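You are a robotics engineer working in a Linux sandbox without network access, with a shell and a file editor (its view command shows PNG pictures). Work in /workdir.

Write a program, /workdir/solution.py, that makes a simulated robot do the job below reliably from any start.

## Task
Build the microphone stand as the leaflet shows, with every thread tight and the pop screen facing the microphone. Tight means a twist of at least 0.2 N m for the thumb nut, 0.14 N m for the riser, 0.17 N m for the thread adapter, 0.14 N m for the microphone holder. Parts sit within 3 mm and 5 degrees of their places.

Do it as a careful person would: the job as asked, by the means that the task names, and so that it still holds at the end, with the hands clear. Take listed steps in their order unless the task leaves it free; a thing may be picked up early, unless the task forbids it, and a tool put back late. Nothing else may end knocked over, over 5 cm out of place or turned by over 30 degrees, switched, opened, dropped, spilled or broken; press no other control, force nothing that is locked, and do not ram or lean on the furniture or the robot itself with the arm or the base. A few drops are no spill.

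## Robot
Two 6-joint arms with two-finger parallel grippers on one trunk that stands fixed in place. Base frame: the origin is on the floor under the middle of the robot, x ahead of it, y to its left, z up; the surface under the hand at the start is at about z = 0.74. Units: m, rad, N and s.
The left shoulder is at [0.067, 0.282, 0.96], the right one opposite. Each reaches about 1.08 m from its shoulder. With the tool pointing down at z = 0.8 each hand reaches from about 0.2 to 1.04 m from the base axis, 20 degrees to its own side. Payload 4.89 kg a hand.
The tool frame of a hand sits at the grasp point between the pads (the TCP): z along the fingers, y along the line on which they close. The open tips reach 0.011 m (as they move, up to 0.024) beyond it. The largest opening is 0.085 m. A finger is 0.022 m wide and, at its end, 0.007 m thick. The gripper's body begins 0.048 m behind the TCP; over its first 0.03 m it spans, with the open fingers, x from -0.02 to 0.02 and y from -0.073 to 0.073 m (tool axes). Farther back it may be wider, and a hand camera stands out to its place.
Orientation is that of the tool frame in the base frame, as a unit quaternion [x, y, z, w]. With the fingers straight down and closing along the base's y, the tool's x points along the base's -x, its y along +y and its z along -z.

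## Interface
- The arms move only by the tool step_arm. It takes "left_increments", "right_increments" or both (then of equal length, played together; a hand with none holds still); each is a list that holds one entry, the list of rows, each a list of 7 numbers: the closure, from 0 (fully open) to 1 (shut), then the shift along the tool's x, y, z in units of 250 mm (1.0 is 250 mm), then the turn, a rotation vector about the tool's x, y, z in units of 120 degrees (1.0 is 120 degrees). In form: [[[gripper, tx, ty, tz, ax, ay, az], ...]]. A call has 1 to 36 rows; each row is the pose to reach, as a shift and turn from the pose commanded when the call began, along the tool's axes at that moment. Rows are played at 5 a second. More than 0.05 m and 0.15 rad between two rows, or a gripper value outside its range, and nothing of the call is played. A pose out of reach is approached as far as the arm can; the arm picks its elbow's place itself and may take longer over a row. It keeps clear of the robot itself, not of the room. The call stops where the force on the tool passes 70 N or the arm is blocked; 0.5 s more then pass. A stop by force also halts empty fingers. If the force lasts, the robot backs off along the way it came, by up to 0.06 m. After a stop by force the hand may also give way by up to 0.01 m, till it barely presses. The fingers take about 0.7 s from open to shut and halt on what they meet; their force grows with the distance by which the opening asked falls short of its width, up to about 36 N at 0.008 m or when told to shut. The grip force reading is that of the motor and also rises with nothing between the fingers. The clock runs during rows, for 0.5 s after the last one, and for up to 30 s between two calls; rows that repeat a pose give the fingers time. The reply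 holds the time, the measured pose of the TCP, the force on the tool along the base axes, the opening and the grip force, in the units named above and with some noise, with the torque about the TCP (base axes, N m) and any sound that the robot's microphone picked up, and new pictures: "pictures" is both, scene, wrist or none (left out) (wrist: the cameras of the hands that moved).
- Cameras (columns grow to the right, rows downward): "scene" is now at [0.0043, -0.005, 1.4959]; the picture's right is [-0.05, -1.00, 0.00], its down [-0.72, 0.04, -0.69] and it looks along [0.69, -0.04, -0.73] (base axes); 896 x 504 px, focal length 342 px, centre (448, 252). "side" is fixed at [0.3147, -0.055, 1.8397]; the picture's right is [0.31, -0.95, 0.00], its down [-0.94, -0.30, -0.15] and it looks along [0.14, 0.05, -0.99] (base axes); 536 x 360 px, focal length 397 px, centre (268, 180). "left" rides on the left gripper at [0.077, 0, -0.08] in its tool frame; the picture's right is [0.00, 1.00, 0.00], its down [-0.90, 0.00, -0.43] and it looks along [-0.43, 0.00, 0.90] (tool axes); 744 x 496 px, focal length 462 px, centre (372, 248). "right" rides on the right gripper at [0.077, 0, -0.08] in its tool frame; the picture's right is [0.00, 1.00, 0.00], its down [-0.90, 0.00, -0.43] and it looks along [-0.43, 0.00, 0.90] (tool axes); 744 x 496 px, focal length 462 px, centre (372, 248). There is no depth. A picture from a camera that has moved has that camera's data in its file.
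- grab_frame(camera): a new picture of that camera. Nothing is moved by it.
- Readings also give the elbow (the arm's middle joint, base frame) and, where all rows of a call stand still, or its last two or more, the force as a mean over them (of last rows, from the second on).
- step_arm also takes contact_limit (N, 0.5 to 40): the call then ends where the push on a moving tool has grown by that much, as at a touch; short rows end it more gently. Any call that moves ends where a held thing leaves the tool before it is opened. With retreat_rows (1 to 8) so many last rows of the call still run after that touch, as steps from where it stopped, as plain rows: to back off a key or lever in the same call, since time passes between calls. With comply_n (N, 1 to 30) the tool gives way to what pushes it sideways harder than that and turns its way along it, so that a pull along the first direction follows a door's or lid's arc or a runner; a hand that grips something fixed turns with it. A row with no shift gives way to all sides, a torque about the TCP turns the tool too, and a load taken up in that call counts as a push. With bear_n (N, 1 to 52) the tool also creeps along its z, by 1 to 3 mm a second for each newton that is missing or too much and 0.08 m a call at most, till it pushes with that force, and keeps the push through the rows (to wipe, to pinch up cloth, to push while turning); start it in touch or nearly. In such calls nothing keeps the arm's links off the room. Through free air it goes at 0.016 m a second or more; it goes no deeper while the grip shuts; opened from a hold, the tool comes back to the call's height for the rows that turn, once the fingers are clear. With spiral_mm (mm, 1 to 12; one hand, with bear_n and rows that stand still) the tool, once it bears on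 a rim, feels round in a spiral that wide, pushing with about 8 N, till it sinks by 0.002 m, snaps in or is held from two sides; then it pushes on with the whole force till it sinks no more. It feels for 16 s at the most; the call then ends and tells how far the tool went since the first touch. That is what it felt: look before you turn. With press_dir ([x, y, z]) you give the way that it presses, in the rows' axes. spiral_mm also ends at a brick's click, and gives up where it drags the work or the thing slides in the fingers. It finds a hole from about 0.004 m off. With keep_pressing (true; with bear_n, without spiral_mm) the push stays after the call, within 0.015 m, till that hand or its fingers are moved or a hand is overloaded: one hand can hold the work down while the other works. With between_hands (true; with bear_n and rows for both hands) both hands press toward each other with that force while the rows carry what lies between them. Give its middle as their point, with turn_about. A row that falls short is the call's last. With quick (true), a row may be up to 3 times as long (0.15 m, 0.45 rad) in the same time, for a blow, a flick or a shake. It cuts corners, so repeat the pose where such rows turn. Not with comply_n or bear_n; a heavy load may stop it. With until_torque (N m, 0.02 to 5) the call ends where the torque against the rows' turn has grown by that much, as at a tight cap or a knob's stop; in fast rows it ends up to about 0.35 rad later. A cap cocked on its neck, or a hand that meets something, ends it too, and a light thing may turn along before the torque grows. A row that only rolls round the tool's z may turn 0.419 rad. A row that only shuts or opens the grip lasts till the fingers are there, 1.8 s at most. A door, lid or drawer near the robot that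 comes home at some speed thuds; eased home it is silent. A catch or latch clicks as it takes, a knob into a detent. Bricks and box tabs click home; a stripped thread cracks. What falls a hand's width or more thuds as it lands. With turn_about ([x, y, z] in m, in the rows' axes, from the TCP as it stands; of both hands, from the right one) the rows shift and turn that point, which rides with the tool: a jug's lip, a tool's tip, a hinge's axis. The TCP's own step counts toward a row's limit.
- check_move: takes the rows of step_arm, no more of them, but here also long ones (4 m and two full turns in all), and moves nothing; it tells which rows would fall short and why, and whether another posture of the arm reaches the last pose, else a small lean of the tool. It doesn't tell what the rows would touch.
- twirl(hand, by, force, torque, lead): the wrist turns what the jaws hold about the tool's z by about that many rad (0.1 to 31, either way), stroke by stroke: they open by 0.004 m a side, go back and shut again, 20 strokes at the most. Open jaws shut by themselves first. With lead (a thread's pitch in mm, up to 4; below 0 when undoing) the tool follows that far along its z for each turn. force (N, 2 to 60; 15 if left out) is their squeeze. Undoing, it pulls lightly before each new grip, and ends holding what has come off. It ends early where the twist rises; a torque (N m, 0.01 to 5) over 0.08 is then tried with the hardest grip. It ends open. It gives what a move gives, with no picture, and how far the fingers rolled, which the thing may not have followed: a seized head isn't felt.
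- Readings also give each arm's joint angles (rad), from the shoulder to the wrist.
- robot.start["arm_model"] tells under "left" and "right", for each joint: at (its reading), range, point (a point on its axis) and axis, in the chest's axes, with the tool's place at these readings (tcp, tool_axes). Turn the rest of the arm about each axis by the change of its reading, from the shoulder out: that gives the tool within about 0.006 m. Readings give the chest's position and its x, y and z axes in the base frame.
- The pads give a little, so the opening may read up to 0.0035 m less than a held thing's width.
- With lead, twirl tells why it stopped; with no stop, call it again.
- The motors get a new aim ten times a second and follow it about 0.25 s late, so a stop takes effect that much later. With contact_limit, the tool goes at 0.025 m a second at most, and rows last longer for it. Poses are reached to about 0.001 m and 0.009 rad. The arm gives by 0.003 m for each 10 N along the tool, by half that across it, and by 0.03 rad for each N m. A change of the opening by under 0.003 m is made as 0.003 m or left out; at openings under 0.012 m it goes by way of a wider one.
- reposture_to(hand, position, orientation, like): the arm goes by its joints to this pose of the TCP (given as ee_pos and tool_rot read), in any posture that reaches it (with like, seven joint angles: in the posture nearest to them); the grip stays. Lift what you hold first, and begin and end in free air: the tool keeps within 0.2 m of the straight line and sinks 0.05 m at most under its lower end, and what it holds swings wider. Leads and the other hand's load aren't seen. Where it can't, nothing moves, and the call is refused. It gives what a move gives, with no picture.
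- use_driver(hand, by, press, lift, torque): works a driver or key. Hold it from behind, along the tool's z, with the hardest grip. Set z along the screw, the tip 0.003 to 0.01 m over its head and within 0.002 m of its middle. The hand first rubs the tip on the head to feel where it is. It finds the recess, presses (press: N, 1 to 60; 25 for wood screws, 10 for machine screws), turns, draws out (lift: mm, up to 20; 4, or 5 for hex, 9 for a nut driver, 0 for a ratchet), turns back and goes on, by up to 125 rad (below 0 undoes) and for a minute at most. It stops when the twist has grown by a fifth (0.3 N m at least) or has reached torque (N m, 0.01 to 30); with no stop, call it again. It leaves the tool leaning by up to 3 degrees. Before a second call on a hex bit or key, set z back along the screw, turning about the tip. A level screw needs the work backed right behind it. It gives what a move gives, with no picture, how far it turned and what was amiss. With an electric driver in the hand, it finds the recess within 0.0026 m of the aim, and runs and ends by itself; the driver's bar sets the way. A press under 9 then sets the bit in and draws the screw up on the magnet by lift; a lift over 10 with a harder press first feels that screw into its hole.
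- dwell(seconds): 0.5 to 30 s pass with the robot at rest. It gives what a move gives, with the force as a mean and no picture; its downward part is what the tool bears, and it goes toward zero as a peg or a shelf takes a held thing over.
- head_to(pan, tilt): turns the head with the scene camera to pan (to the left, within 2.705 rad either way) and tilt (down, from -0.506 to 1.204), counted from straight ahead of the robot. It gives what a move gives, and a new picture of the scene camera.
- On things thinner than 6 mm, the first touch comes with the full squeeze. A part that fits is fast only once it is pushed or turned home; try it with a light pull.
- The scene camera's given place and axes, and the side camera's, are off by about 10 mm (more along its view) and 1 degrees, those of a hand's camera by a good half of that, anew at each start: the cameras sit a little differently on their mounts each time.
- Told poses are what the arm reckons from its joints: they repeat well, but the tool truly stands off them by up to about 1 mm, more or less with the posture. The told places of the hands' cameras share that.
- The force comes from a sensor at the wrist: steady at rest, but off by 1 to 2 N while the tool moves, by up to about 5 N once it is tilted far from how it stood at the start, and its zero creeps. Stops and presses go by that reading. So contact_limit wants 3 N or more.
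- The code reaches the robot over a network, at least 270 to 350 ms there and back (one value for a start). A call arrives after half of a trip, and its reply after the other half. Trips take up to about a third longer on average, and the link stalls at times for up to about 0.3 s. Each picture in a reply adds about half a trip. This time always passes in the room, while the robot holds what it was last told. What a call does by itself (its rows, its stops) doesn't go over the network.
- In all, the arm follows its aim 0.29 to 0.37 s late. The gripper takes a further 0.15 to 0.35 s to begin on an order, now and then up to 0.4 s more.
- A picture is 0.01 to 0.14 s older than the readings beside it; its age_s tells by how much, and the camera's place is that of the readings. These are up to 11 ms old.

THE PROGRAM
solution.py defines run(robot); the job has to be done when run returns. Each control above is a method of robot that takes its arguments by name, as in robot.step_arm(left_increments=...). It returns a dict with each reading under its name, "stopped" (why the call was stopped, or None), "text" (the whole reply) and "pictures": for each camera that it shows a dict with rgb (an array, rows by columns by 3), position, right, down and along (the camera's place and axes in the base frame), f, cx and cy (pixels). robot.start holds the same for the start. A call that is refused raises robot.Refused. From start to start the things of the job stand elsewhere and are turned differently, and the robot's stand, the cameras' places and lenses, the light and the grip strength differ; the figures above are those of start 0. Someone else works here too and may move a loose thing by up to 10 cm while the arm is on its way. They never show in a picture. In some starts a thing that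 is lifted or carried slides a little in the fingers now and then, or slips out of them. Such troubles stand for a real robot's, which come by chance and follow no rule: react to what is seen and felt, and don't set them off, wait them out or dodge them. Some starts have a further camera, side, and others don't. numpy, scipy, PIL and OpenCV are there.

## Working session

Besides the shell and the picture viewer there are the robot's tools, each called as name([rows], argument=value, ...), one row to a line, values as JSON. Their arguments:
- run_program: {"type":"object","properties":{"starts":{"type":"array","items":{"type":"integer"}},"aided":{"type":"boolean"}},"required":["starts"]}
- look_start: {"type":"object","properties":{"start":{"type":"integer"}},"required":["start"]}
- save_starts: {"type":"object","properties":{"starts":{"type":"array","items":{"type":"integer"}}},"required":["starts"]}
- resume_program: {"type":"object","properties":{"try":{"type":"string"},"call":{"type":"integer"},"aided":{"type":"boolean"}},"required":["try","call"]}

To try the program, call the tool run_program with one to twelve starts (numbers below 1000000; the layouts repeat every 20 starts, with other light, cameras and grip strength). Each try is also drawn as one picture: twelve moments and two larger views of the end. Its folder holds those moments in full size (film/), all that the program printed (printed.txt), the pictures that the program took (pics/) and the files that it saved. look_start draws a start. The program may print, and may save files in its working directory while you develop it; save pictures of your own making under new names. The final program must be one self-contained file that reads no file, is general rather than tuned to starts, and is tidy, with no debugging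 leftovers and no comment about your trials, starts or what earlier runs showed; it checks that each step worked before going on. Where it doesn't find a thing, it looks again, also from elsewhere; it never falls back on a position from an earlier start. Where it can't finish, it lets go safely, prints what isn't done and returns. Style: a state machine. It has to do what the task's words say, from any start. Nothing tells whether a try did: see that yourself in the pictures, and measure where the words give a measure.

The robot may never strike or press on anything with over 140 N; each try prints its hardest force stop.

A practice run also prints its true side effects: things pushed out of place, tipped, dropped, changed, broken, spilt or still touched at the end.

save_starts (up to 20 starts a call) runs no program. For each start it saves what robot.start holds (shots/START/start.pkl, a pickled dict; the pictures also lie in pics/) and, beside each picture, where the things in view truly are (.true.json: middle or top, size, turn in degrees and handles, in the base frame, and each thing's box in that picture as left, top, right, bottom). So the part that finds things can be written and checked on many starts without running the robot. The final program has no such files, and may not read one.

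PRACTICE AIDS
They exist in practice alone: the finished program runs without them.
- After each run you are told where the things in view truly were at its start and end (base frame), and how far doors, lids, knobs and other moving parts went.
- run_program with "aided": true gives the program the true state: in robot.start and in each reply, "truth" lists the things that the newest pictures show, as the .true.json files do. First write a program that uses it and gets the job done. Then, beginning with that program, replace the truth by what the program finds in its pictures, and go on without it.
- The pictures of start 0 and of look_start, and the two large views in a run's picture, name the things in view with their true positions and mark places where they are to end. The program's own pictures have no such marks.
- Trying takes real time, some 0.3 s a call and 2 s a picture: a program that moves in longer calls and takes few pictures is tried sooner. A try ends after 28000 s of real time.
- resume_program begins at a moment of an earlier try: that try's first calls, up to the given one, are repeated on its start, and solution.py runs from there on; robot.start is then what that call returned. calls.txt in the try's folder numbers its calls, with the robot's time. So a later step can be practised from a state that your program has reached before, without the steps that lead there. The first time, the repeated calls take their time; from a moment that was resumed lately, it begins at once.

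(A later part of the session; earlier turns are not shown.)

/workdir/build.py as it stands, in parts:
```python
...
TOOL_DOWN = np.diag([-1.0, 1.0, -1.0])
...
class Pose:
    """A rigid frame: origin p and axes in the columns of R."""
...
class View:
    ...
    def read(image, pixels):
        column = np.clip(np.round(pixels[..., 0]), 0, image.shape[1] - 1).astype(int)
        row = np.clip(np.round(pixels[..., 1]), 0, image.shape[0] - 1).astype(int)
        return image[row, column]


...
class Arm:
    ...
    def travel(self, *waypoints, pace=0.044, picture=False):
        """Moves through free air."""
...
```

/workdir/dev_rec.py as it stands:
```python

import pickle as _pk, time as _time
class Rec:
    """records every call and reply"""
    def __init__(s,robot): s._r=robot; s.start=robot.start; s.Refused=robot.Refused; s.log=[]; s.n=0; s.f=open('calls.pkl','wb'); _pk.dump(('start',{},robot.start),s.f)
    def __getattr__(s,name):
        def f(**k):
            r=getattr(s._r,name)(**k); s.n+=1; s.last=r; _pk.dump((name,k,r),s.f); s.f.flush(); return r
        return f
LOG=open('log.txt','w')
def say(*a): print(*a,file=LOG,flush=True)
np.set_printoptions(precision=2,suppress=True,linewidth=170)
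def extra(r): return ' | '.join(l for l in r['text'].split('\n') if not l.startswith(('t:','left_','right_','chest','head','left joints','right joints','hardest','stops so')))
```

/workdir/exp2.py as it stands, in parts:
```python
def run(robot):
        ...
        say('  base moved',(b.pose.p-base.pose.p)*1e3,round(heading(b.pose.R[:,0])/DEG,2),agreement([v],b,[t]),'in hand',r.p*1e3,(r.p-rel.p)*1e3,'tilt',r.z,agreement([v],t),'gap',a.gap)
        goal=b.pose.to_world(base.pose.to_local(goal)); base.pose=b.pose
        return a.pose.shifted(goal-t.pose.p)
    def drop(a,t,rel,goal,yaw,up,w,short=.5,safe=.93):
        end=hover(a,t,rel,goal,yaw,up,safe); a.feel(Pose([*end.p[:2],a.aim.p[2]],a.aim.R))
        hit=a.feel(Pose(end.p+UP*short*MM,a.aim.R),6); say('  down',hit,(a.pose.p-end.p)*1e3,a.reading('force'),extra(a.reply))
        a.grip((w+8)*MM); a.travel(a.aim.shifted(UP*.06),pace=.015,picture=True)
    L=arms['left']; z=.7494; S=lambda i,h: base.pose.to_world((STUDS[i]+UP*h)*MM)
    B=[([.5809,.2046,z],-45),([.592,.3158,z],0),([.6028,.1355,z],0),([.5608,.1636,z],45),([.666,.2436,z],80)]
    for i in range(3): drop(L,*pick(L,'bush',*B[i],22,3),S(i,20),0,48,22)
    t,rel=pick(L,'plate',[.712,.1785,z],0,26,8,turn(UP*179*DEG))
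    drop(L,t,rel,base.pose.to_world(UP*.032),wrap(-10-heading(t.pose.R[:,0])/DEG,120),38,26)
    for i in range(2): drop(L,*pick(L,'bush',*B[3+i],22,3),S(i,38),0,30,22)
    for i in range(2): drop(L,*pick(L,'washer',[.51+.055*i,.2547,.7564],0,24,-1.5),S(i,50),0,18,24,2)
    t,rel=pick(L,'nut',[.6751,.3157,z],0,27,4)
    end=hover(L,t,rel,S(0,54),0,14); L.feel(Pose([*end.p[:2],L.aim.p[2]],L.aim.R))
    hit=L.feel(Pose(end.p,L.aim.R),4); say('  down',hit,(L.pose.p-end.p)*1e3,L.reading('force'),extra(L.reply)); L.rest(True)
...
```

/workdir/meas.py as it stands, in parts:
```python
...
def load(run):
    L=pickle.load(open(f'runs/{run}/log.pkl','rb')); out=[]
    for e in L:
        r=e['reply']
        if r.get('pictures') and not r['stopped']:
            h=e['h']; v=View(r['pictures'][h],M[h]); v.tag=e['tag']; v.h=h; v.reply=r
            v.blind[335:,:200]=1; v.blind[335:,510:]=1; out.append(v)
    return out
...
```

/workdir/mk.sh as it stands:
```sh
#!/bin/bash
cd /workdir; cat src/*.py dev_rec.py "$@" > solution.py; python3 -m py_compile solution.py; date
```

```bash
cd /workdir && cat > rd.py <<'E'
import pickle,sys
def calls(run):
    f=open(f'/workdir/runs/{run}/calls.pkl','rb'); out=[]
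    while True:
        try: out.append(pickle.load(f))
        except EOFError: return out
E
python3 - <<'E'
from rd import *
import numpy as np
np.set_printoptions(precision=3,suppress=True,linewidth=170)
for i,(n,k,r) in enumerate(calls('005_start0')):
    if i==0: continue
    print('-----',i,n,{a:b for a,b in k.items() if 'incre' not in a})
    rows=np.array(k['left_increments'][0]); print(len(rows),rows[0],rows[-1])
    print(r['text'])
E
```

```text
----- 1 step_arm {'pictures': 'wrist'}
17 [ 0.636  0.     0.     0.     0.     0.    -0.   ] [ 0.636  0.103 -0.433  1.126  0.     0.     0.376]
t: 4.9
left_ee_pos: [0.5811, 0.2043, 0.8059]
left_tool_rot: [0.381, 0.925, 0.001, -0.002]
left_force: [-0.3, -0.1, 0.5]
left_mean force: [-0.13, -0.08, 0.24]
left_moment: [0.01, -0.07, 0.02]
left_finger_gap: 0.0312
left_grip_force: 0.0
left_joint angles: [0.154, 0.459, 0.0, 1.957, 2.41, 1.573, -0.63]
left_elbow: [0.2451, 0.3841, 1.3412]
right_ee_pos: [0.6072, -0.1647, 1.0032]
right_tool_rot: [-0.001, 1.0, 0.001, 0.001]
right_force: [0.1, 0.1, -0.1]
right_mean force: [0.03, 0.07, 0.04]
right_moment: [-0.01, 0.01, 0.0]
right_finger_gap: 0.0852
right_grip_force: 0.0
right_joint angles: [0.213, 0.278, 0.0, 1.614, 1.894, 1.571, 0.211]
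right_elbow: [0.172, -0.3891, 1.369]
left joints allow a turn about the tool's z of: [2.269, -3.665]
chest position: [0.0001, -0.0001, 0.96]
chest axes: [[1.0, 0.0, 0.0], [0.0, 1.0, 0.0], [0.0, 0.0, 1.0]]
head pan, tilt: [-0.056, 0.812]
----- 2 step_arm {'pictures': 'none', 'contact_limit': 5.0}
12 [ 0.636  0.    -0.     0.008  0.     0.     0.   ] [ 0.636  0.003 -0.001  0.118  0.     0.     0.   ]
t: 8.4
left_ee_pos: [0.5801, 0.2046, 0.7781]
left_tool_rot: [0.381, 0.925, 0.0, -0.002]
left_force: [-0.7, -0.3, 0.8]
left_moment: [0.05, -0.1, 0.03]
left_finger_gap: 0.0312
left_grip_force: 0.0
left_joint angles: [0.154, 0.511, 0.0, 1.972, 2.478, 1.573, -0.63]
left_elbow: [0.2649, 0.381, 1.3311]
right_ee_pos: [0.6071, -0.1647, 1.0032]
right_tool_rot: [-0.001, 1.0, 0.001, 0.001]
right_force: [0.0, 0.0, -0.2]
right_moment: [0.0, 0.0, 0.0]
right_finger_gap: 0.0852
right_grip_force: 0.0
right_joint angles: [0.213, 0.278, 0.0, 1.614, 1.894, 1.571, 0.211]
right_elbow: [0.172, -0.3891, 1.369]
left joints allow a turn about the tool's z of: [2.443, -3.665]
chest position: [0.0001, -0.0001, 0.96]
chest axes: [[1.0, 0.0, 0.0], [0.0, 1.0, 0.0], [0.0, 0.0, 1.0]]
head pan, tilt: [-0.056, 0.812]
stopped in row 12 (left hand): the force on the tool changed by as much as was asked; the commanded pose now lies on the row's line, as far along as the tool got
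----- 3 step_arm {'pictures': 'none'}
3 [0.836 0.    0.    0.    0.    0.    0.   ] [0.836 0.    0.    0.    0.    0.    0.   ]
t: 11.0
left_ee_pos: [0.58, 0.2045, 0.7786]
left_tool_rot: [0.381, 0.925, 0.001, -0.002]
left_force: [-1.2, -0.2, 2.9]
left_mean force: [-0.96, -0.36, 2.16]
left_moment: [0.06, -0.11, 0.03]
left_finger_gap: 0.0192
left_grip_force: 17.2
left_joint angles: [0.154, 0.51, 0.0, 1.972, 2.478, 1.573, -0.628]
left_elbow: [0.2641, 0.381, 1.3311]
right_ee_pos: [0.6071, -0.1647, 1.0033]
right_tool_rot: [-0.001, 1.0, 0.001, 0.001]
right_force: [0.1, 0.2, 0.1]
right_mean force: [0.04, 0.07, 0.02]
right_moment: [-0.02, 0.02, 0.0]
right_finger_gap: 0.0852
right_grip_force: 0.0
right_joint angles: [0.213, 0.278, 0.0, 1.614, 1.894, 1.571, 0.211]
right_elbow: [0.172, -0.3891, 1.369]
left joints allow a turn about the tool's z of: [2.443, -3.665]
chest position: [-0.0, -0.0001, 0.96]
chest axes: [[1.0, 0.0, 0.0001], [0.0, 1.0, 0.0], [-0.0001, 0.0, 1.0]]
head pan, tilt: [-0.056, 0.812]
----- 4 step_arm {'pictures': 'none'}
6 [ 0.836  0.    -0.    -0.019 -0.     0.     0.   ] [ 0.836  0.    -0.    -0.12  -0.     0.     0.   ]
t: 13.1
left_ee_pos: [0.5802, 0.2047, 0.8081]
left_tool_rot: [0.381, 0.925, 0.0, -0.002]
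left_force: [-0.2, 0.1, -0.9]
left_moment: [-0.01, -0.04, 0.0]
left_finger_gap: 0.0192
left_grip_force: 16.7
left_joint angles: [0.154, 0.452, 0.0, 1.957, 2.405, 1.573, -0.63]
left_elbow: [0.2431, 0.385, 1.342]
right_ee_pos: [0.6072, -0.1647, 1.0032]
right_tool_rot: [-0.001, 1.0, 0.001, 0.001]
right_force: [0.1, 0.2, 0.1]
right_moment: [-0.03, 0.02, -0.01]
right_finger_gap: 0.0852
right_grip_force: 0.0
right_joint angles: [0.213, 0.278, 0.0, 1.614, 1.894, 1.571, 0.211]
right_elbow: [0.172, -0.3891, 1.369]
left joints allow a turn about the tool's z of: [2.443, -3.665]
chest position: [0.0001, -0.0001, 0.96]
chest axes: [[1.0, 0.0, 0.0], [0.0, 1.0, 0.0], [0.0, 0.0, 1.0]]
head pan, tilt: [-0.056, 0.812]
----- 5 step_arm {'pictures': 'none'}
6 [ 0.836 -0.     0.    -0.075 -0.    -0.     0.   ] [ 0.836 -0.001  0.002 -0.488 -0.001 -0.002  0.002]
t: 15.3
left_ee_pos: [0.5809, 0.2044, 0.9301]
left_tool_rot: [0.381, 0.925, 0.0, -0.002]
left_force: [-0.6, -0.3, -1.6]
left_moment: [0.04, -0.12, 0.0]
left_finger_gap: 0.0188
left_grip_force: 16.9
left_joint angles: [0.154, 0.264, 0.0, 1.838, 2.096, 1.573, -0.63]
left_elbow: [0.1679, 0.3961, 1.37]
right_ee_pos: [0.6071, -0.1647, 1.0032]
right_tool_rot: [-0.001, 1.0, 0.001, 0.001]
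right_force: [0.0, 0.1, 0.2]
right_moment: [-0.02, 0.0, 0.0]
right_finger_gap: 0.0852
right_grip_force: 0.1
right_joint angles: [0.213, 0.278, 0.0, 1.614, 1.894, 1.571, 0.211]
right_elbow: [0.172, -0.3891, 1.369]
left joints allow a turn about the tool's z of: [2.269, -3.665]
chest position: [0.0001, -0.0001, 0.96]
chest axes: [[1.0, 0.0, 0.0], [0.0, 1.0, 0.0], [0.0, 0.0, 1.0]]
head pan, tilt: [-0.056, 0.812]
----- 6 step_arm {'pictures': 'wrist'}
17 [ 0.836  0.     0.     0.     0.     0.    -0.   ] [ 0.836 -0.844 -0.714  0.368  0.     0.    -0.375]
t: 18.8
left_ee_pos: [0.6049, -0.0677, 0.9155]
left_tool_rot: [0.004, 0.999, -0.031, 0.007]
left_force: [-2.7, 19.7, 5.6]
left_moment: [-2.35, -0.24, -0.15]
left_finger_gap: 0.0188
left_grip_force: 16.5
left_joint angles: [0.531, 0.618, 0.0, 1.358, 2.018, 1.524, 0.524]
left_elbow: [0.269, 0.2899, 1.3069]
left hand out of reach, approached as far as the arm can: row 13 (row 13: the arm would meet the other arm; short by 0.027 m and 0.0 rad)
right_ee_pos: [0.6082, -0.1714, 0.9999]
right_tool_rot: [0.004, 1.0, -0.003, -0.001]
right_force: [3.7, -19.5, -6.8]
right_moment: [0.0, 0.09, -0.15]
right_finger_gap: 0.082
right_grip_force: 0.0
right_joint angles: [0.204, 0.279, 0.0, 1.62, 1.895, 1.576, 0.211]
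right_elbow: [0.173, -0.389, 1.369]
left joints allow a turn about the tool's z of: [3.491, -2.443]
chest position: [0.0001, -0.0001, 0.96]
chest axes: [[1.0, 0.0, 0.0], [0.0, 1.0, 0.0], [0.0, 0.0, 1.0]]
head pan, tilt: [-0.056, 0.812]
```

```bash
cd /workdir && python3 - <<'E'
s=open('exp2.py').read()
s=s.replace("B=[([.5809,.2046,z],-45)","arms['right'].travel(Pose([.42,-.47,1.08],TOOL_DOWN))\n    B=[([.5809,.2046,z],45)")
s=s.replace("([.5608,.1636,z],45)","([.5608,.1636,z],80)")
open('exp2.py','w').write(s)
E
./mk.sh exp2.py
```

```text
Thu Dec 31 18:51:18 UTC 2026
```

run_program(starts=[0])

```text
start 0: the program ran to its end; ended at 448 s after 98 calls; force stops 0; side effects: none; picture: runs/006_start0/film.png
truly, at the start (base frame, m): stand base middle [0.563, -0.035, 0.771], turned -10.0 degrees; three-armed plate middle [0.712, 0.166, 0.763], turned 179.0 degrees; rubber bush middle [0.581, 0.205, 0.755], turned -2.0 degrees; rubber bush middle [0.592, 0.316, 0.755], turned 163.0 degrees; load washer middle [0.51, 0.255, 0.758], turned -90.0 degrees; rubber bush middle [0.603, 0.136, 0.755], turned 28.0 degrees; rubber bush middle [0.561, 0.164, 0.755], turned -166.0 degrees; load washer middle [0.565, 0.255, 0.758], turned -90.0 degrees; rubber bush middle [0.666, 0.244, 0.755], turned 80.0 degrees; rubber bush middle [0.526, 0.371, 0.75], turned -173.0 degrees; load washer middle [0.62, 0.255, 0.758], turned -90.0 degrees; blue collar middle [0.518, -0.279, 0.758], turned -90.0 degrees; grey microphone middle [0.502, -0.379, 0.798], turned 1.0 degrees; blue windscreen middle [0.721, -0.333, 0.771], turned -173.0 degrees; pop screen middle [0.698, -0.25, 0.865], turned -90.0 degrees; thumb nut middle [0.675, 0.316, 0.756],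 turned -91.0 degrees
truly, at the end (base frame, m): stand base middle [0.563, -0.035, 0.771], turned -10.0 degrees; three-armed plate middle [0.573, -0.043, 0.786], turned -130.0 degrees; rubber bush middle [0.604, -0.07, 0.766], turned -47.0 degrees; rubber bush middle [0.571, 0.018, 0.766], turned 151.0 degrees; load washer middle [0.604, -0.069, 0.792], turned -91.0 degrees; rubber bush middle [0.512, -0.054, 0.766], turned 52.0 degrees; rubber bush middle [0.604, -0.07, 0.784], turned 111.0 degrees; load washer middle [0.572, 0.019, 0.792], turned -82.0 degrees; rubber bush middle [0.571, 0.018, 0.784], turned 0.0 degrees; rubber bush middle [0.526, 0.371, 0.75], turned -173.0 degrees; load washer middle [0.62, 0.255, 0.758], turned -90.0 degrees; blue collar middle [0.518, -0.279, 0.758], turned -90.0 degrees; grey microphone middle [0.502, -0.379, 0.798], turned 1.0 degrees; blue windscreen middle [0.721, -0.333, 0.771], turned -173.0 degrees; pop screen middle [0.698, -0.25, 0.865], turned -90.0 degrees; thumb nut middle [0.604, -0.07, 0.801], turned -110.0 degrees
```

```bash
cd /workdir && cat runs/006_start0/log.txt; tail -12 runs/006_start0/calls.txt; ls runs/006_start0/pics | tail -8
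```

```text
bush hover fit [-0.04  0.12 -0.  ] (np.float64(0.9386528204033556), np.float64(62.76412975337139)) bias [-0.5   0.39 -0.21]
  grip False 0.0192 19.4 [-0.16 -0.01  0.16]
  base moved [ 0.05 -0.05 -0.12] -9.61 (np.float64(0.9309443137852786), np.float64(238.41873386418422)) in hand [-0.15 -0.28 27.46] [-0.03 -0.17  0.04] tilt [-0.02  0.   -1.  ] (np.float64(0.5511575955834442), np.float64(37.53162203557317)) gap 0.0192
  down False [-0.5   0.07  0.93] [0.2, 0.1, 1.0] 
bush hover fit [-0.07 -0.24 -0.  ] (np.float64(0.9467312190324252), np.float64(63.64846628918356)) bias [-0.31  0.36 -0.21]
  grip False 0.0192 20.5 [ 0.18 -0.12  0.36]
  base moved [-0.12  0.04 -0.05] -9.61 (np.float64(0.8818382681422479), np.float64(217.51359341506657)) in hand [ 0.46  0.46 27.66] [0.28 0.29 0.05] tilt [-0.03 -0.   -1.  ] (np.float64(0.5256328066603595), np.float64(36.597313805699905)) gap 0.0192
  down True [ 0.1   0.1  40.53] [-0.6, 0.8, 0.0] stopped in row 7 (left hand): the force on the tool changed by as much as was asked; the commanded pose now lies on the row's line, as far along as the tool got
bush hover fit [0.41 0.11 0.  ] (np.float64(0.9470084666173544), np.float64(63.68465235113561)) bias [-0.5   0.35 -0.31]
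  grip False 0.0188 19.1 [-0.21 -0.76  0.25]
  base moved [ 0.18 -0.06  0.04] -9.59 (np.float64(0.9092951114275187), np.float64(191.15636245768474)) in hand [-0.29  0.52 27.55] [-0.03 -0.29  0.04] tilt [ 0. -0. -1.] (np.float64(0.5825296693706451), np.float64(38.539406385262055)) gap 0.0188
  down True [ 0.24 -0.23 40.6 ] [0.2, -0.2, 0.9] stopped in row 6 (left hand): the force on the tool changed by as much as was asked; the commanded pose now lies on the row's line, as far along as the tool got
plate hover fit [-0.05  0.2   0.01] (np.float64(0.6904093581324652), np.float64(298.26192691857835)) bias [-0.24  0.56 -0.35]
  grip False 0.026 31.8 [ 0.5  -0.96  1.2 ]
  base moved [-0.23  0.04  0.16] -9.58 (np.float64(0.9426605228926727), np.float64(233.9569985158197)) in hand [ 0.33 -0.08 33.11] [-0.11 -1.1  -0.12] tilt [-0.    0.01 -1.  ] (np.float64(0.8542589463430534), np.float64(236.42219780348594)) gap 0.026
  down True [ 0.19 -0.74 17.28] [-0.3, -0.2, -0.9] stopped in row 10 (left hand): the force on the tool changed by as much as was asked; the commanded pose now lies on the row's line, as far along as the tool got
bush hover fit [-0.01  0.64 -0.  ] (np.float64(0.9613609857069183), np.float64(63.62872367866154)) bias [-0.43  0.1  -0.5 ]
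  grip False 0.0188 17.1 [0.14 0.05 1.25]
  base moved [ 0.1  -0.12 -0.2 ] -9.63 (np.float64(0.8591255006708265), np.float64(237.50147942850126)) in hand [ 0.11  0.27 28.56] [-0.01  0.11  0.05] tilt [-0.01 -0.   -1.  ] (np.float64(0.60982419218076), np.float64(38.40273556080845)) gap 0.0188
  down False [-0.1  -0.24  0.5 ] [-0.9, 0.0, -0.1] 
bush hover fit [-0.02  0.34 -0.  ] (np.float64(0.9496569979809234), np.float64(63.65956439918455)) bias [-0.28  0.07 -0.46]
  grip False 0.0184 16.4 [0.3  0.28 1.11]
  base moved [-0.22 -0.14  0.21] -9.68 (np.float64(0.744723317068783), np.float64(227.87154175444084)) in hand [-0.06 -0.2  28.4 ] [-0.35 -0.48  0.04] tilt [-0.02 -0.   -1.  ] (np.float64(0.6116091039755223), np.float64(37.46671668279264)) gap 0.0184
  down False [-0.5   0.35  0.83] [-0.5, 0.5, 0.0] 
washer hover fit [-0.17  0.1  -0.01] (np.float64(0.4970139232246634), np.float64(65.80220379090895)) bias [-0.62  0.31 -0.61]
  grip False 0.024 28.1 [-0.    0.89  0.67]
  base moved [ 0.18 -0.01 -0.09] -9.62 (np.float64(0.7936688420672472), np.float64(238.4522209913916)) in hand [-0.48 -0.16 23.36] [-0.57  0.78  0.04] tilt [-0.02  0.   -1.  ] (np.float64(0.8236347454815707), np.float64(50.93393930104067)) gap 0.024
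  down False [-0.58  0.58  2.87] [-0.4, 0.1, 0.0] 
washer hover fit [-0.31  0.02 -0.01] (np.float64(0.5153291543860956), np.float64(65.81968024351661)) bias [-0.35  0.06 -0.25]
  grip False 0.024 28.4 [0.26 0.52 1.3 ]
  base moved [-0.03  0.14  0.2 ] -9.71 (np.float64(0.693025523751615), np.float64(204.79317476472062)) in hand [ 0.35 -0.12 23.98] [0.04 0.5  0.03] tilt [-0.03  0.   -1.  ] (np.float64(0.8336344437710347), np.float64(50.026506903911645)) gap 0.0236
  down False [-0.77  0.72  2.1 ] [-0.6, 0.0, -0.1] 
nut hover fit [-0.08 -0.    0.  ] (np.float64(0.8810579426526443), np.float64(69.75408060314001)) bias [-0.28  0.24 -0.19]
  grip False 0.0268 32.3 [0.26 0.16 1.02]
  base moved [ 0.17  0.16 -0.31] -9.59 (np.float64(0.7693694585762513), np.float64(234.4967428405564)) in hand [ 0.07 -0.05 29.04] [-0.13  0.06  0.05] tilt [ 0.02 -0.   -1.  ] (np.float64(0.9208472836706035), np.float64(51.08208620761009)) gap 0.0268
  down True [-0.01  0.14  7.62] [-0.9, -0.5, -0.2] stopped in row 5 (left hand): the force on the tool changed by as much as was asked; the commanded pose now lies on the row's line, as far along as the tool got
calls 90 end [ 0.6  -0.07  0.82]
  twirl 319.3 [-0.61 -0.06  5.02] 1.8814999572051352 0.0408 [0.0, 0.4, 0.4] [-0.03, -0.01, 0.0] fingers rolled: 14.992 | strokes: 6
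  twirl 383.3 [-0.21 -0.36  1.72] 1.1715604213705308 0.0408 [-0.7, 0.0, -0.1] [-0.01, -0.11, 0.01] fingers rolled: 14.992 | strokes: 6
  twirl 431.7 [-0.01  0.44  0.22] 0.1309751787547844 0.0408 [-0.8, 0.3, -0.8] [-0.04, -0.12, 0.01] fingers rolled: 8.063 | strokes: 5 | stopped: the twist at the wrist rose to the torque asked for
  twirl 446.0 [-0.01  0.34  0.32] 0.15742338917993184 0.0388 [-0.9, 0.0, -0.7] [-0.01, -0.13, 0.02] fingers rolled: 0.0 | strokes: 2 | stopped: the twist at the wrist rose to the torque asked for
87 259.3 s step_arm
88 261.1 s step_arm
89 263.0 s step_arm
90 264.3 s step_arm
91 319.3 s twirl
92 320.6 s step_arm
93 383.3 s twirl
94 384.6 s step_arm
95 431.7 s twirl
96 433.1 s step_arm
97 446.0 s twirl
98 447.4 s step_arm
122_left.json
122_left.png
125_left.json
125_left.png
128_left.json
128_left.png
130_left.json
130_left.png
```

View /workdir/runs/006_start0/film.png

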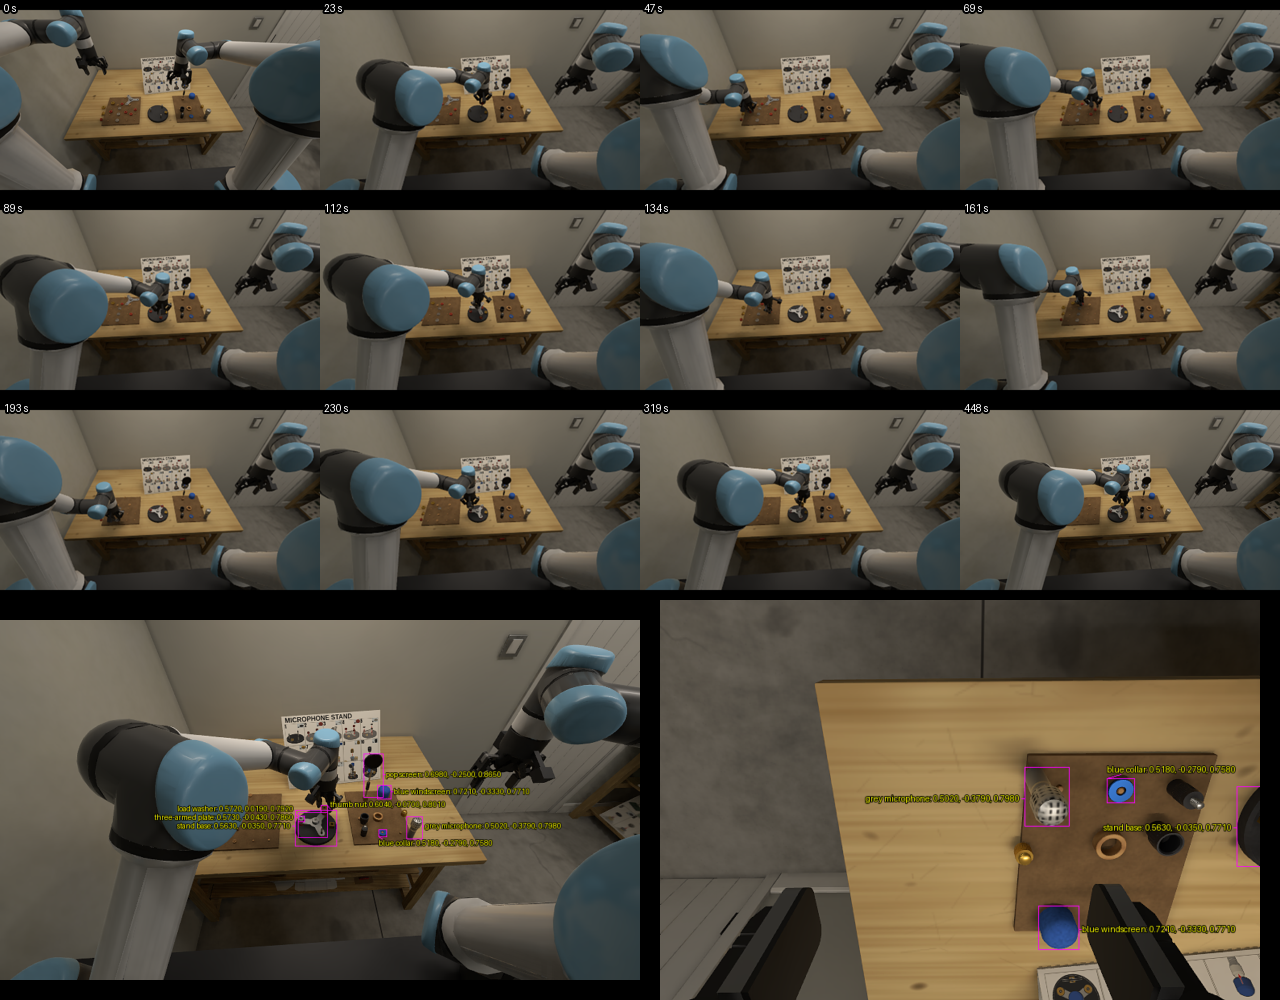

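```bash
cd /workdir && ls -l --time-style=full-iso runs/006_start0/ runs/006_start0/pics | awk '{print $7,$9}' | grep -v json | head -70; ls runs/006_start0/film
```

```text
 
 
19:03:18.511956307 calls.pkl
00:00:00.000000000 calls.txt
19:03:32.279956810 film
00:00:00.000000000 film.png
19:03:16.961135194 log.txt
19:03:18.498145932 pics
18:51:36.479930648 printed.txt
18:51:36.088952629 solution.py
 
 
 
00:00:00.000000000 000_left.png
00:00:00.000000000 000_right.png
00:00:00.000000000 000_scene.png
00:00:00.000000000 000_side.png
00:00:00.000000000 002_left.png
00:00:00.000000000 009_left.png
00:00:00.000000000 015_left.png
00:00:00.000000000 016_left.png
00:00:00.000000000 023_left.png
00:00:00.000000000 029_left.png
00:00:00.000000000 030_left.png
00:00:00.000000000 037_left.png
00:00:00.000000000 043_left.png
00:00:00.000000000 044_left.png
00:00:00.000000000 051_left.png
00:00:00.000000000 057_left.png
00:00:00.000000000 058_left.png
00:00:00.000000000 065_left.png
00:00:00.000000000 070_left.png
00:00:00.000000000 072_left.png
00:00:00.000000000 078_left.png
00:00:00.000000000 083_left.png
00:00:00.000000000 085_left.png
00:00:00.000000000 091_left.png
00:00:00.000000000 096_left.png
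00:00:00.000000000 097_left.png
00:00:00.000000000 103_left.png
00:00:00.000000000 108_left.png
00:00:00.000000000 109_left.png
00:00:00.000000000 115_left.png
00:00:00.000000000 119_left.png
00:00:00.000000000 122_left.png
00:00:00.000000000 125_left.png
00:00:00.000000000 128_left.png
00:00:00.000000000 130_left.png
00_0s.png
01_23s.png
02_47s.png
03_69s.png
04_89s.png
05_112s.png
06_134s.png
07_161s.png
08_193s.png
09_230s.png
10_319s.png
11_448s.png
```

```bash
cd /workdir && python3 - <<'E'
from rd import *
import numpy as np
C=calls('006_start0')
for i in (89,90,91,93,95,97):
    n,k,r=C[i]; print('-----',i,n,{a:b for a,b in k.items() if 'incre' not in a}, [x for x in r.keys()])
    print('\n'.join(l for l in r['text'].split('\n') if not l.startswith(('right','chest','head'))))
E
```

```text
----- 89 step_arm {'pictures': 'none', 'contact_limit': 4} ['stopped', 'text', 't', 'left_ee_pos', 'left_tool_rot', 'left_force', 'left_moment', 'left_finger_gap', 'left_grip_force', 'left_joint angles', 'left_elbow', 'right_ee_pos', 'right_tool_rot', 'right_force', 'right_moment', 'right_finger_gap', 'right_grip_force', 'right_joint angles', 'right_elbow', "left joints allow a turn about the tool's z of", 'chest position', 'chest axes', 'head pan, tilt', 'stopped in row 5 (left hand)', 'pictures']
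t: 263.0
left_ee_pos: [0.604, -0.0696, 0.8306]
left_tool_rot: [-0.001, 1.0, 0.0, 0.003]
left_force: [-0.9, -0.5, -0.2]
left_moment: [0.05, -0.28, 0.04]
left_finger_gap: 0.0268
left_grip_force: 31.4
left_joint angles: [0.55, 0.731, 0.0, 1.388, 2.124, 1.574, 0.552]
left_elbow: [0.2982, 0.2658, 1.276]
left joints allow a turn about the tool's z of: [3.491, -2.443]
stopped in row 5 (left hand): the force on the tool changed by as much as was asked; the commanded pose now lies on the row's line, as far along as the tool got
----- 90 step_arm {'pictures': 'wrist'} ['stopped', 'text', 't', 'left_ee_pos', 'left_tool_rot', 'left_force', 'left_mean force', 'left_moment', 'left_finger_gap', 'left_grip_force', 'left_joint angles', 'left_elbow', 'right_ee_pos', 'right_tool_rot', 'right_force', 'right_mean force', 'right_moment', 'right_finger_gap', 'right_grip_force', 'right_joint angles', 'right_elbow', "left joints allow a turn about the tool's z of", 'chest position', 'chest axes', 'head pan, tilt', 'pictures']
t: 264.3
left_ee_pos: [0.6039, -0.0695, 0.8306]
left_tool_rot: [-0.001, 1.0, 0.0, 0.004]
left_force: [2.4, -1.2, -2.3]
left_mean force: [1.7, -1.03, -1.96]
left_moment: [0.0, -0.23, 0.03]
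left_finger_gap: 0.0268
left_grip_force: 31.7
left_joint angles: [0.55, 0.731, 0.0, 1.388, 2.126, 1.574, 0.552]
left_elbow: [0.2982, 0.2658, 1.276]
left joints allow a turn about the tool's z of: [3.491, -2.443]
----- 91 twirl {'hand': 'left', 'by': 15, 'lead': 1.25, 'torque': 0.3} ['stopped', 'text', 't', 'left_ee_pos', 'left_tool_rot', 'left_force', 'left_mean force', 'left_moment', 'left_finger_gap', 'left_grip_force', 'left_joint angles', 'left_elbow', 'right_ee_pos', 'right_tool_rot', 'right_force', 'right_mean force', 'right_moment', 'right_finger_gap', 'right_grip_force', 'right_joint angles', 'right_elbow', 'chest position', 'chest axes', 'head pan, tilt', 'fingers rolled', 'strokes', 'pictures']
t: 319.3
left_ee_pos: [0.6034, -0.0698, 0.828]
left_tool_rot: [0.937, 0.349, 0.001, 0.007]
left_force: [0.0, 0.4, 0.4]
left_mean force: [-0.01, 0.39, 0.59]
left_moment: [-0.03, -0.01, 0.0]
left_finger_gap: 0.0408
left_grip_force: 0.0
left_joint angles: [0.546, 0.73, 0.0, 1.4, 2.142, 1.564, -1.88]
left_elbow: [0.2989, 0.267, 1.277]
fingers rolled: 14.992
strokes: 6
----- 93 twirl {'hand': 'left', 'by': 15, 'lead': 1.25, 'torque': 0.3} ['stopped', 'text', 't', 'left_ee_pos', 'left_tool_rot', 'left_force', 'left_mean force', 'left_moment', 'left_finger_gap', 'left_grip_force', 'left_joint angles', 'left_elbow', 'right_ee_pos', 'right_tool_rot', 'right_force', 'right_mean force', 'right_moment', 'right_finger_gap', 'right_grip_force', 'right_joint angles', 'right_elbow', 'chest position', 'chest axes', 'head pan, tilt', 'fingers rolled', 'strokes', 'pictures']
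t: 383.3
left_ee_pos: [0.6038, -0.0701, 0.8247]
left_tool_rot: [0.757, 0.653, -0.003, 0.005]
left_force: [-0.7, 0.0, -0.1]
left_mean force: [-0.53, -0.34, -0.1]
left_moment: [-0.01, -0.11, 0.01]
left_finger_gap: 0.0408
left_grip_force: 0.0
left_joint angles: [0.546, 0.737, 0.0, 1.396, 2.142, 1.56, -1.171]
left_elbow: [0.3, 0.266, 1.275]
fingers rolled: 14.992
strokes: 6
----- 95 twirl {'hand': 'left', 'by': 15, 'lead': 1.25, 'torque': 0.3} ['stopped', 'text', 't', 'left_ee_pos', 'left_tool_rot', 'left_force', 'left_mean force', 'left_moment', 'left_finger_gap', 'left_grip_force', 'left_joint angles', 'left_elbow', 'right_ee_pos', 'right_tool_rot', 'right_force', 'right_mean force', 'right_moment', 'right_finger_gap', 'right_grip_force', 'right_joint angles', 'right_elbow', 'chest position', 'chest axes', 'head pan, tilt', 'fingers rolled', 'strokes', 'pictures']
t: 431.7
left_ee_pos: [0.604, -0.0693, 0.8232]
left_tool_rot: [0.331, 0.943, -0.007, 0.003]
left_force: [-0.8, 0.3, -0.8]
left_mean force: [-0.63, 0.11, -0.72]
left_moment: [-0.04, -0.12, 0.01]
left_finger_gap: 0.0408
left_grip_force: 0.0
left_joint angles: [0.545, 0.737, 0.0, 1.4, 2.147, 1.557, -0.131]
left_elbow: [0.3009, 0.266, 1.275]
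fingers rolled: 8.063
strokes: 5
stopped: the twist at the wrist rose to the torque asked for
----- 97 twirl {'hand': 'left', 'by': 15, 'lead': 1.25, 'torque': 0.3} ['stopped', 'text', 't', 'left_ee_pos', 'left_tool_rot', 'left_force', 'left_mean force', 'left_moment', 'left_finger_gap', 'left_grip_force', 'left_joint angles', 'left_elbow', 'right_ee_pos', 'right_tool_rot', 'right_force', 'right_mean force', 'right_moment', 'right_finger_gap', 'right_grip_force', 'right_joint angles', 'right_elbow', 'chest position', 'chest axes', 'head pan, tilt', 'fingers rolled', 'strokes', 'pictures']
t: 446.0
left_ee_pos: [0.604, -0.0694, 0.8233]
left_tool_rot: [0.344, 0.939, -0.006, 0.003]
left_force: [-0.9, 0.0, -0.7]
left_mean force: [-0.84, -0.17, -0.81]
left_moment: [-0.01, -0.13, 0.02]
left_finger_gap: 0.0388
left_grip_force: 0.0
left_joint angles: [0.545, 0.738, 0.0, 1.4, 2.147, 1.562, -0.157]
left_elbow: [0.3009, 0.266, 1.275]
fingers rolled: 0.0
strokes: 2
stopped: the twist at the wrist rose to the torque asked for
```

```bash
cd /workdir && cat > dev_rec.py <<'E'

import pickle as _pk, time as _time
class Rec:
    """records every call and reply"""
    def __init__(s,robot):
        s._r=robot; s.start=robot.start; s.Refused=robot.Refused; s.n=0; s.f=open('calls.pkl','wb'); _pk.dump(('start',{},robot.start),s.f); s.tf=open('times.txt','w'); s.t=robot.start['t']; s.w=_time.time()
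    def __getattr__(s,name):
        if name.startswith('__'): raise AttributeError(name)
        def f(**k):
            t0=_time.time(); r=getattr(s._r,name)(**k); t1=_time.time(); s.n+=1; s.last=r; _pk.dump((name,k,r),s.f); s.f.flush()
            print(s.n,name,'sim %.1f'%(r['t']-s.t),'real %.1f'%(t1-t0),'think %.1f'%(t0-s.w),'pics',len(r.get('pictures') or {}),_time.strftime('%H:%M:%S'),file=s.tf,flush=True); s.t=r['t']; s.w=t1
            return r
        return f
LOG=open('log.txt','w')
def say(*a): print(*[round(float(x),3) if isinstance(x,(float,np.floating)) else x for x in a],file=LOG,flush=True)
np.set_printoptions(precision=2,suppress=True,linewidth=170,legacy='1.25')
def extra(r): return ' | '.join(l for l in r['text'].split('\n') if not l.startswith(('t:','left_','right_','chest','head','left joints','right joints','hardest','stops so')))
E
python3 - <<'E'
import json,glob,numpy as np
np.set_printoptions(precision=3,suppress=True,linewidth=170)
d=json.load(open(glob.glob('/workdir/shots/0/pics/*scene*.true.json')[0])) if glob.glob('/workdir/shots/0/pics/*scene*.true.json') else None
print(glob.glob('/workdir/shots/0/*'),glob.glob('/workdir/shots/0/pics/*')); print(str(d)[:1500])
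E
```

```text
['/workdir/shots/0/start.pkl', '/workdir/shots/0/pics'] ['/workdir/shots/0/pics/000_scene.png', '/workdir/shots/0/pics/000_left.json', '/workdir/shots/0/pics/000_left.png', '/workdir/shots/0/pics/000_side.true.json', '/workdir/shots/0/pics/000_scene.json', '/workdir/shots/0/pics/000_scene.true.json', '/workdir/shots/0/pics/000_right.true.json', '/workdir/shots/0/pics/000_right.png', '/workdir/shots/0/pics/000_left.true.json', '/workdir/shots/0/pics/000_side.json', '/workdir/shots/0/pics/000_right.json', '/workdir/shots/0/pics/000_side.png']
{'time_s': 0.0, 'things': [{'name': 'stand base', 'centre': [0.563, -0.035, 0.771], 'size': [0.156, 0.156, 0.062], 'yaw': -10.0, 'tilt': 0, 'foot_top_z': [0.74, 0.802], 'box': [413, 264, 471, 316]}, {'name': 'three-armed plate', 'centre': [0.712, 0.166, 0.763], 'size': [0.118, 0.105, 0.028], 'yaw': 179.0, 'tilt': 0, 'foot_top_z': [0.749, 0.777], 'box': [351, 237, 389, 268]}, {'name': 'rubber bush', 'centre': [0.581, 0.205, 0.755], 'size': [0.022, 0.021, 0.012], 'yaw': -2.0, 'tilt': 0, 'foot_top_z': [0.749, 0.761], 'box': [348, 282, 357, 291]}, {'name': 'rubber bush', 'centre': [0.592, 0.316, 0.755], 'size': [0.022, 0.021, 0.012], 'yaw': 163.0, 'tilt': 0, 'foot_top_z': [0.749, 0.761], 'box': [306, 281, 315, 289]}, {'name': 'load washer', 'centre': [0.51, 0.255, 0.758], 'size': [0.024, 0.023, 0.004], 'yaw': -90.0, 'tilt': 0, 'foot_top_z': [0.756, 0.76], 'box': [323, 305, 333, 313]}, {'name': 'rubber bush', 'centre': [0.603, 0.136, 0.755], 'size': [0.022, 0.021, 0.012], 'yaw': 28.0, 'tilt': 0, 'foot_top_z': [0.749, 0.761], 'box': [374, 275, 383, 283]}, {'name': 'rubber bush', 'centre': [0.561, 0.164, 0.755], 'size': [0.022, 0.021, 0.012], 'yaw': -166.0, 'tilt': 0, 'foot_top_z': [0.749, 0.761], 'box': [362, 287, 371, 296]},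 {'name': 'load washer', 'centre': [0.565, 0.255, 0.758], 'size': [0.024, 0.023, 0.004], 'yaw': -90.0, 'tilt': 0, 'foot_top_z': [0.756, 0.76], 'box': [327, 287, 337, 295]}, {'name': 'rubber bush', 'centre': [0.666, 0.244, 0.755], 'size': [0.022, 0.021, 0.012], 
```

```bash
cd /workdir && cat > truth.py <<'E'
import json,glob,numpy as np
def truth(s):
    best=None
    for f in glob.glob(f'/workdir/shots/{s%20}/pics/*.true.json'):
        t=json.load(open(f))['things']
        if best is None or len(t)>len(best): best=t
    return best
E
python3 - <<'E'
from truth import *
np.set_printoptions(precision=3,suppress=True,linewidth=190)
for s in range(20):
    T=truth(s); g=lambda n:np.array([t['centre'] for t in T if n in t['name']])
    b=g('base')[0]; w=g('washer'); L=np.concatenate([g('bush'),g('nut').reshape(-1,3),g('plate'),w])-b; R=np.concatenate([g(n).reshape(-1,3) for n in('collar','microphone','windscreen','pop')])-b
    print(s,len(T),b[:2],'wash',w.mean(0)[:2]-b[:2],'collar',g('collar')[0,:2]-b[:2],'pop',g('pop')[0,:2]-b[:2],'L',L.min(0)[:2],L.max(0)[:2],'R',R.min(0)[:2],R.max(0)[:2])
E
```

```text
0 16 [ 0.563 -0.035] wash [0.002 0.29 ] collar [-0.045 -0.244] pop [ 0.135 -0.215] L [-0.053  0.171] [0.149 0.406] R [-0.061 -0.344] [ 0.158 -0.215]
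1 16 [ 0.708 -0.034] wash [-0.095  0.288] collar [-0.138 -0.246] pop [ 0.042 -0.216] L [-0.15   0.168] [0.099 0.423] R [-0.138 -0.339] [ 0.042 -0.216]
2 16 [ 0.635 -0.029] wash [-0.07   0.284] collar [-0.108 -0.264] pop [ 0.071 -0.228] L [-0.129  0.164] [0.079 0.419] R [-0.108 -0.346] [ 0.071 -0.228]
3 16 [0.59  0.056] wash [-0.075  0.299] collar [-0.12  -0.236] pop [ 0.06  -0.206] L [-0.136  0.179] [0.053 0.431] R [-0.12  -0.336] [ 0.06  -0.206]
4 16 [ 0.645 -0.023] wash [0.02  0.278] collar [-0.017 -0.263] pop [ 0.164 -0.24 ] L [-0.045  0.158] [0.166 0.411] R [-0.048 -0.345] [ 0.164 -0.24 ]
5 16 [ 0.573 -0.004] wash [0.039 0.305] collar [-0.002 -0.23 ] pop [ 0.176 -0.189] L [-0.019  0.186] [0.199 0.443] R [-0.002 -0.341] [ 0.176 -0.189]
6 16 [ 0.657 -0.034] wash [0.008 0.289] collar [-0.04  -0.267] pop [ 0.139 -0.227] L [-0.047  0.169] [0.141 0.416] R [-0.04 -0.35] [ 0.139 -0.227]
7 16 [ 0.572 -0.049] wash [-0.107  0.304] collar [-0.161 -0.245] pop [ 0.019 -0.219] L [-0.162  0.184] [0.054 0.425] R [-0.161 -0.336] [ 0.019 -0.219]
8 16 [0.5  0.01] wash [0.015 0.295] collar [-0.024 -0.242] pop [ 0.154 -0.204] L [-0.04   0.175] [0.217 0.427] R [-0.024 -0.337] [ 0.154 -0.204]
9 16 [ 0.721 -0.031] wash [0.044 0.286] collar [-0.001 -0.249] pop [ 0.179 -0.219] L [-0.011  0.165] [0.177 0.417] R [-0.001 -0.318] [ 0.191 -0.219]
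10 16 [ 0.561 -0.035] wash [0.004 0.29 ] collar [-0.048 -0.271] pop [ 0.129 -0.228] L [-0.058  0.17 ] [0.137 0.407] R [-0.048 -0.359] [ 0.129 -0.228]
11 16 [ 0.695 -0.012] wash [-0.08   0.267] collar [-0.118 -0.264] pop [ 0.063 -0.24 ] L [-0.135  0.147] [0.108 0.398] R [-0.118 -0.39 ] [ 0.063 -0.24 ]
12 16 [ 0.562 -0.033] wash [-0.047  0.288] collar [-0.084 -0.247] pop [ 0.096 -0.218] L [-0.109  0.182] [0.082 0.421] R [-0.084 -0.348] [ 0.096 -0.218]
13 16 [0.711 0.016] wash [-0.096  0.289] collar [-0.137 -0.261] pop [ 0.043 -0.235] L [-0.151  0.164] [0.038 0.423] R [-0.137 -0.339] [ 0.043 -0.235]
14 16 [ 0.522 -0.035] wash [-0.057  0.29 ] collar [-0.102 -0.245] pop [ 0.078 -0.215] L [-0.112  0.166] [0.099 0.422] R [-0.102 -0.33 ] [ 0.078 -0.215]
15 16 [0.574 0.055] wash [-0.057  0.295] collar [-0.104 -0.235] pop [ 0.076 -0.205] L [-0.119  0.185] [0.106 0.427] R [-0.104 -0.358] [ 0.088 -0.205]
16 16 [0.549 0.097] wash [0.012 0.254] collar [-0.022 -0.269] pop [ 0.157 -0.238] L [-0.043  0.133] [0.146 0.372] R [-0.022 -0.387] [ 0.157 -0.238]
17 16 [ 0.434 -0.02 ] wash [0.031 0.275] collar [-0.008 -0.272] pop [ 0.167 -0.222] L [-0.024  0.148] [0.183 0.41 ] R [-0.008 -0.373] [ 0.167 -0.222]
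18 16 [ 0.535 -0.031] wash [-0.023  0.278] collar [-0.065 -0.249] pop [ 0.115 -0.219] L [-0.078  0.168] [0.112 0.382] R [-0.065 -0.349] [ 0.115 -0.219]
19 16 [ 0.491 -0.031] wash [0.024 0.286] collar [-0.027 -0.276] pop [ 0.146 -0.219] L [-0.039  0.166] [0.158 0.419] R [-0.027 -0.346] [ 0.146 -0.219]
```

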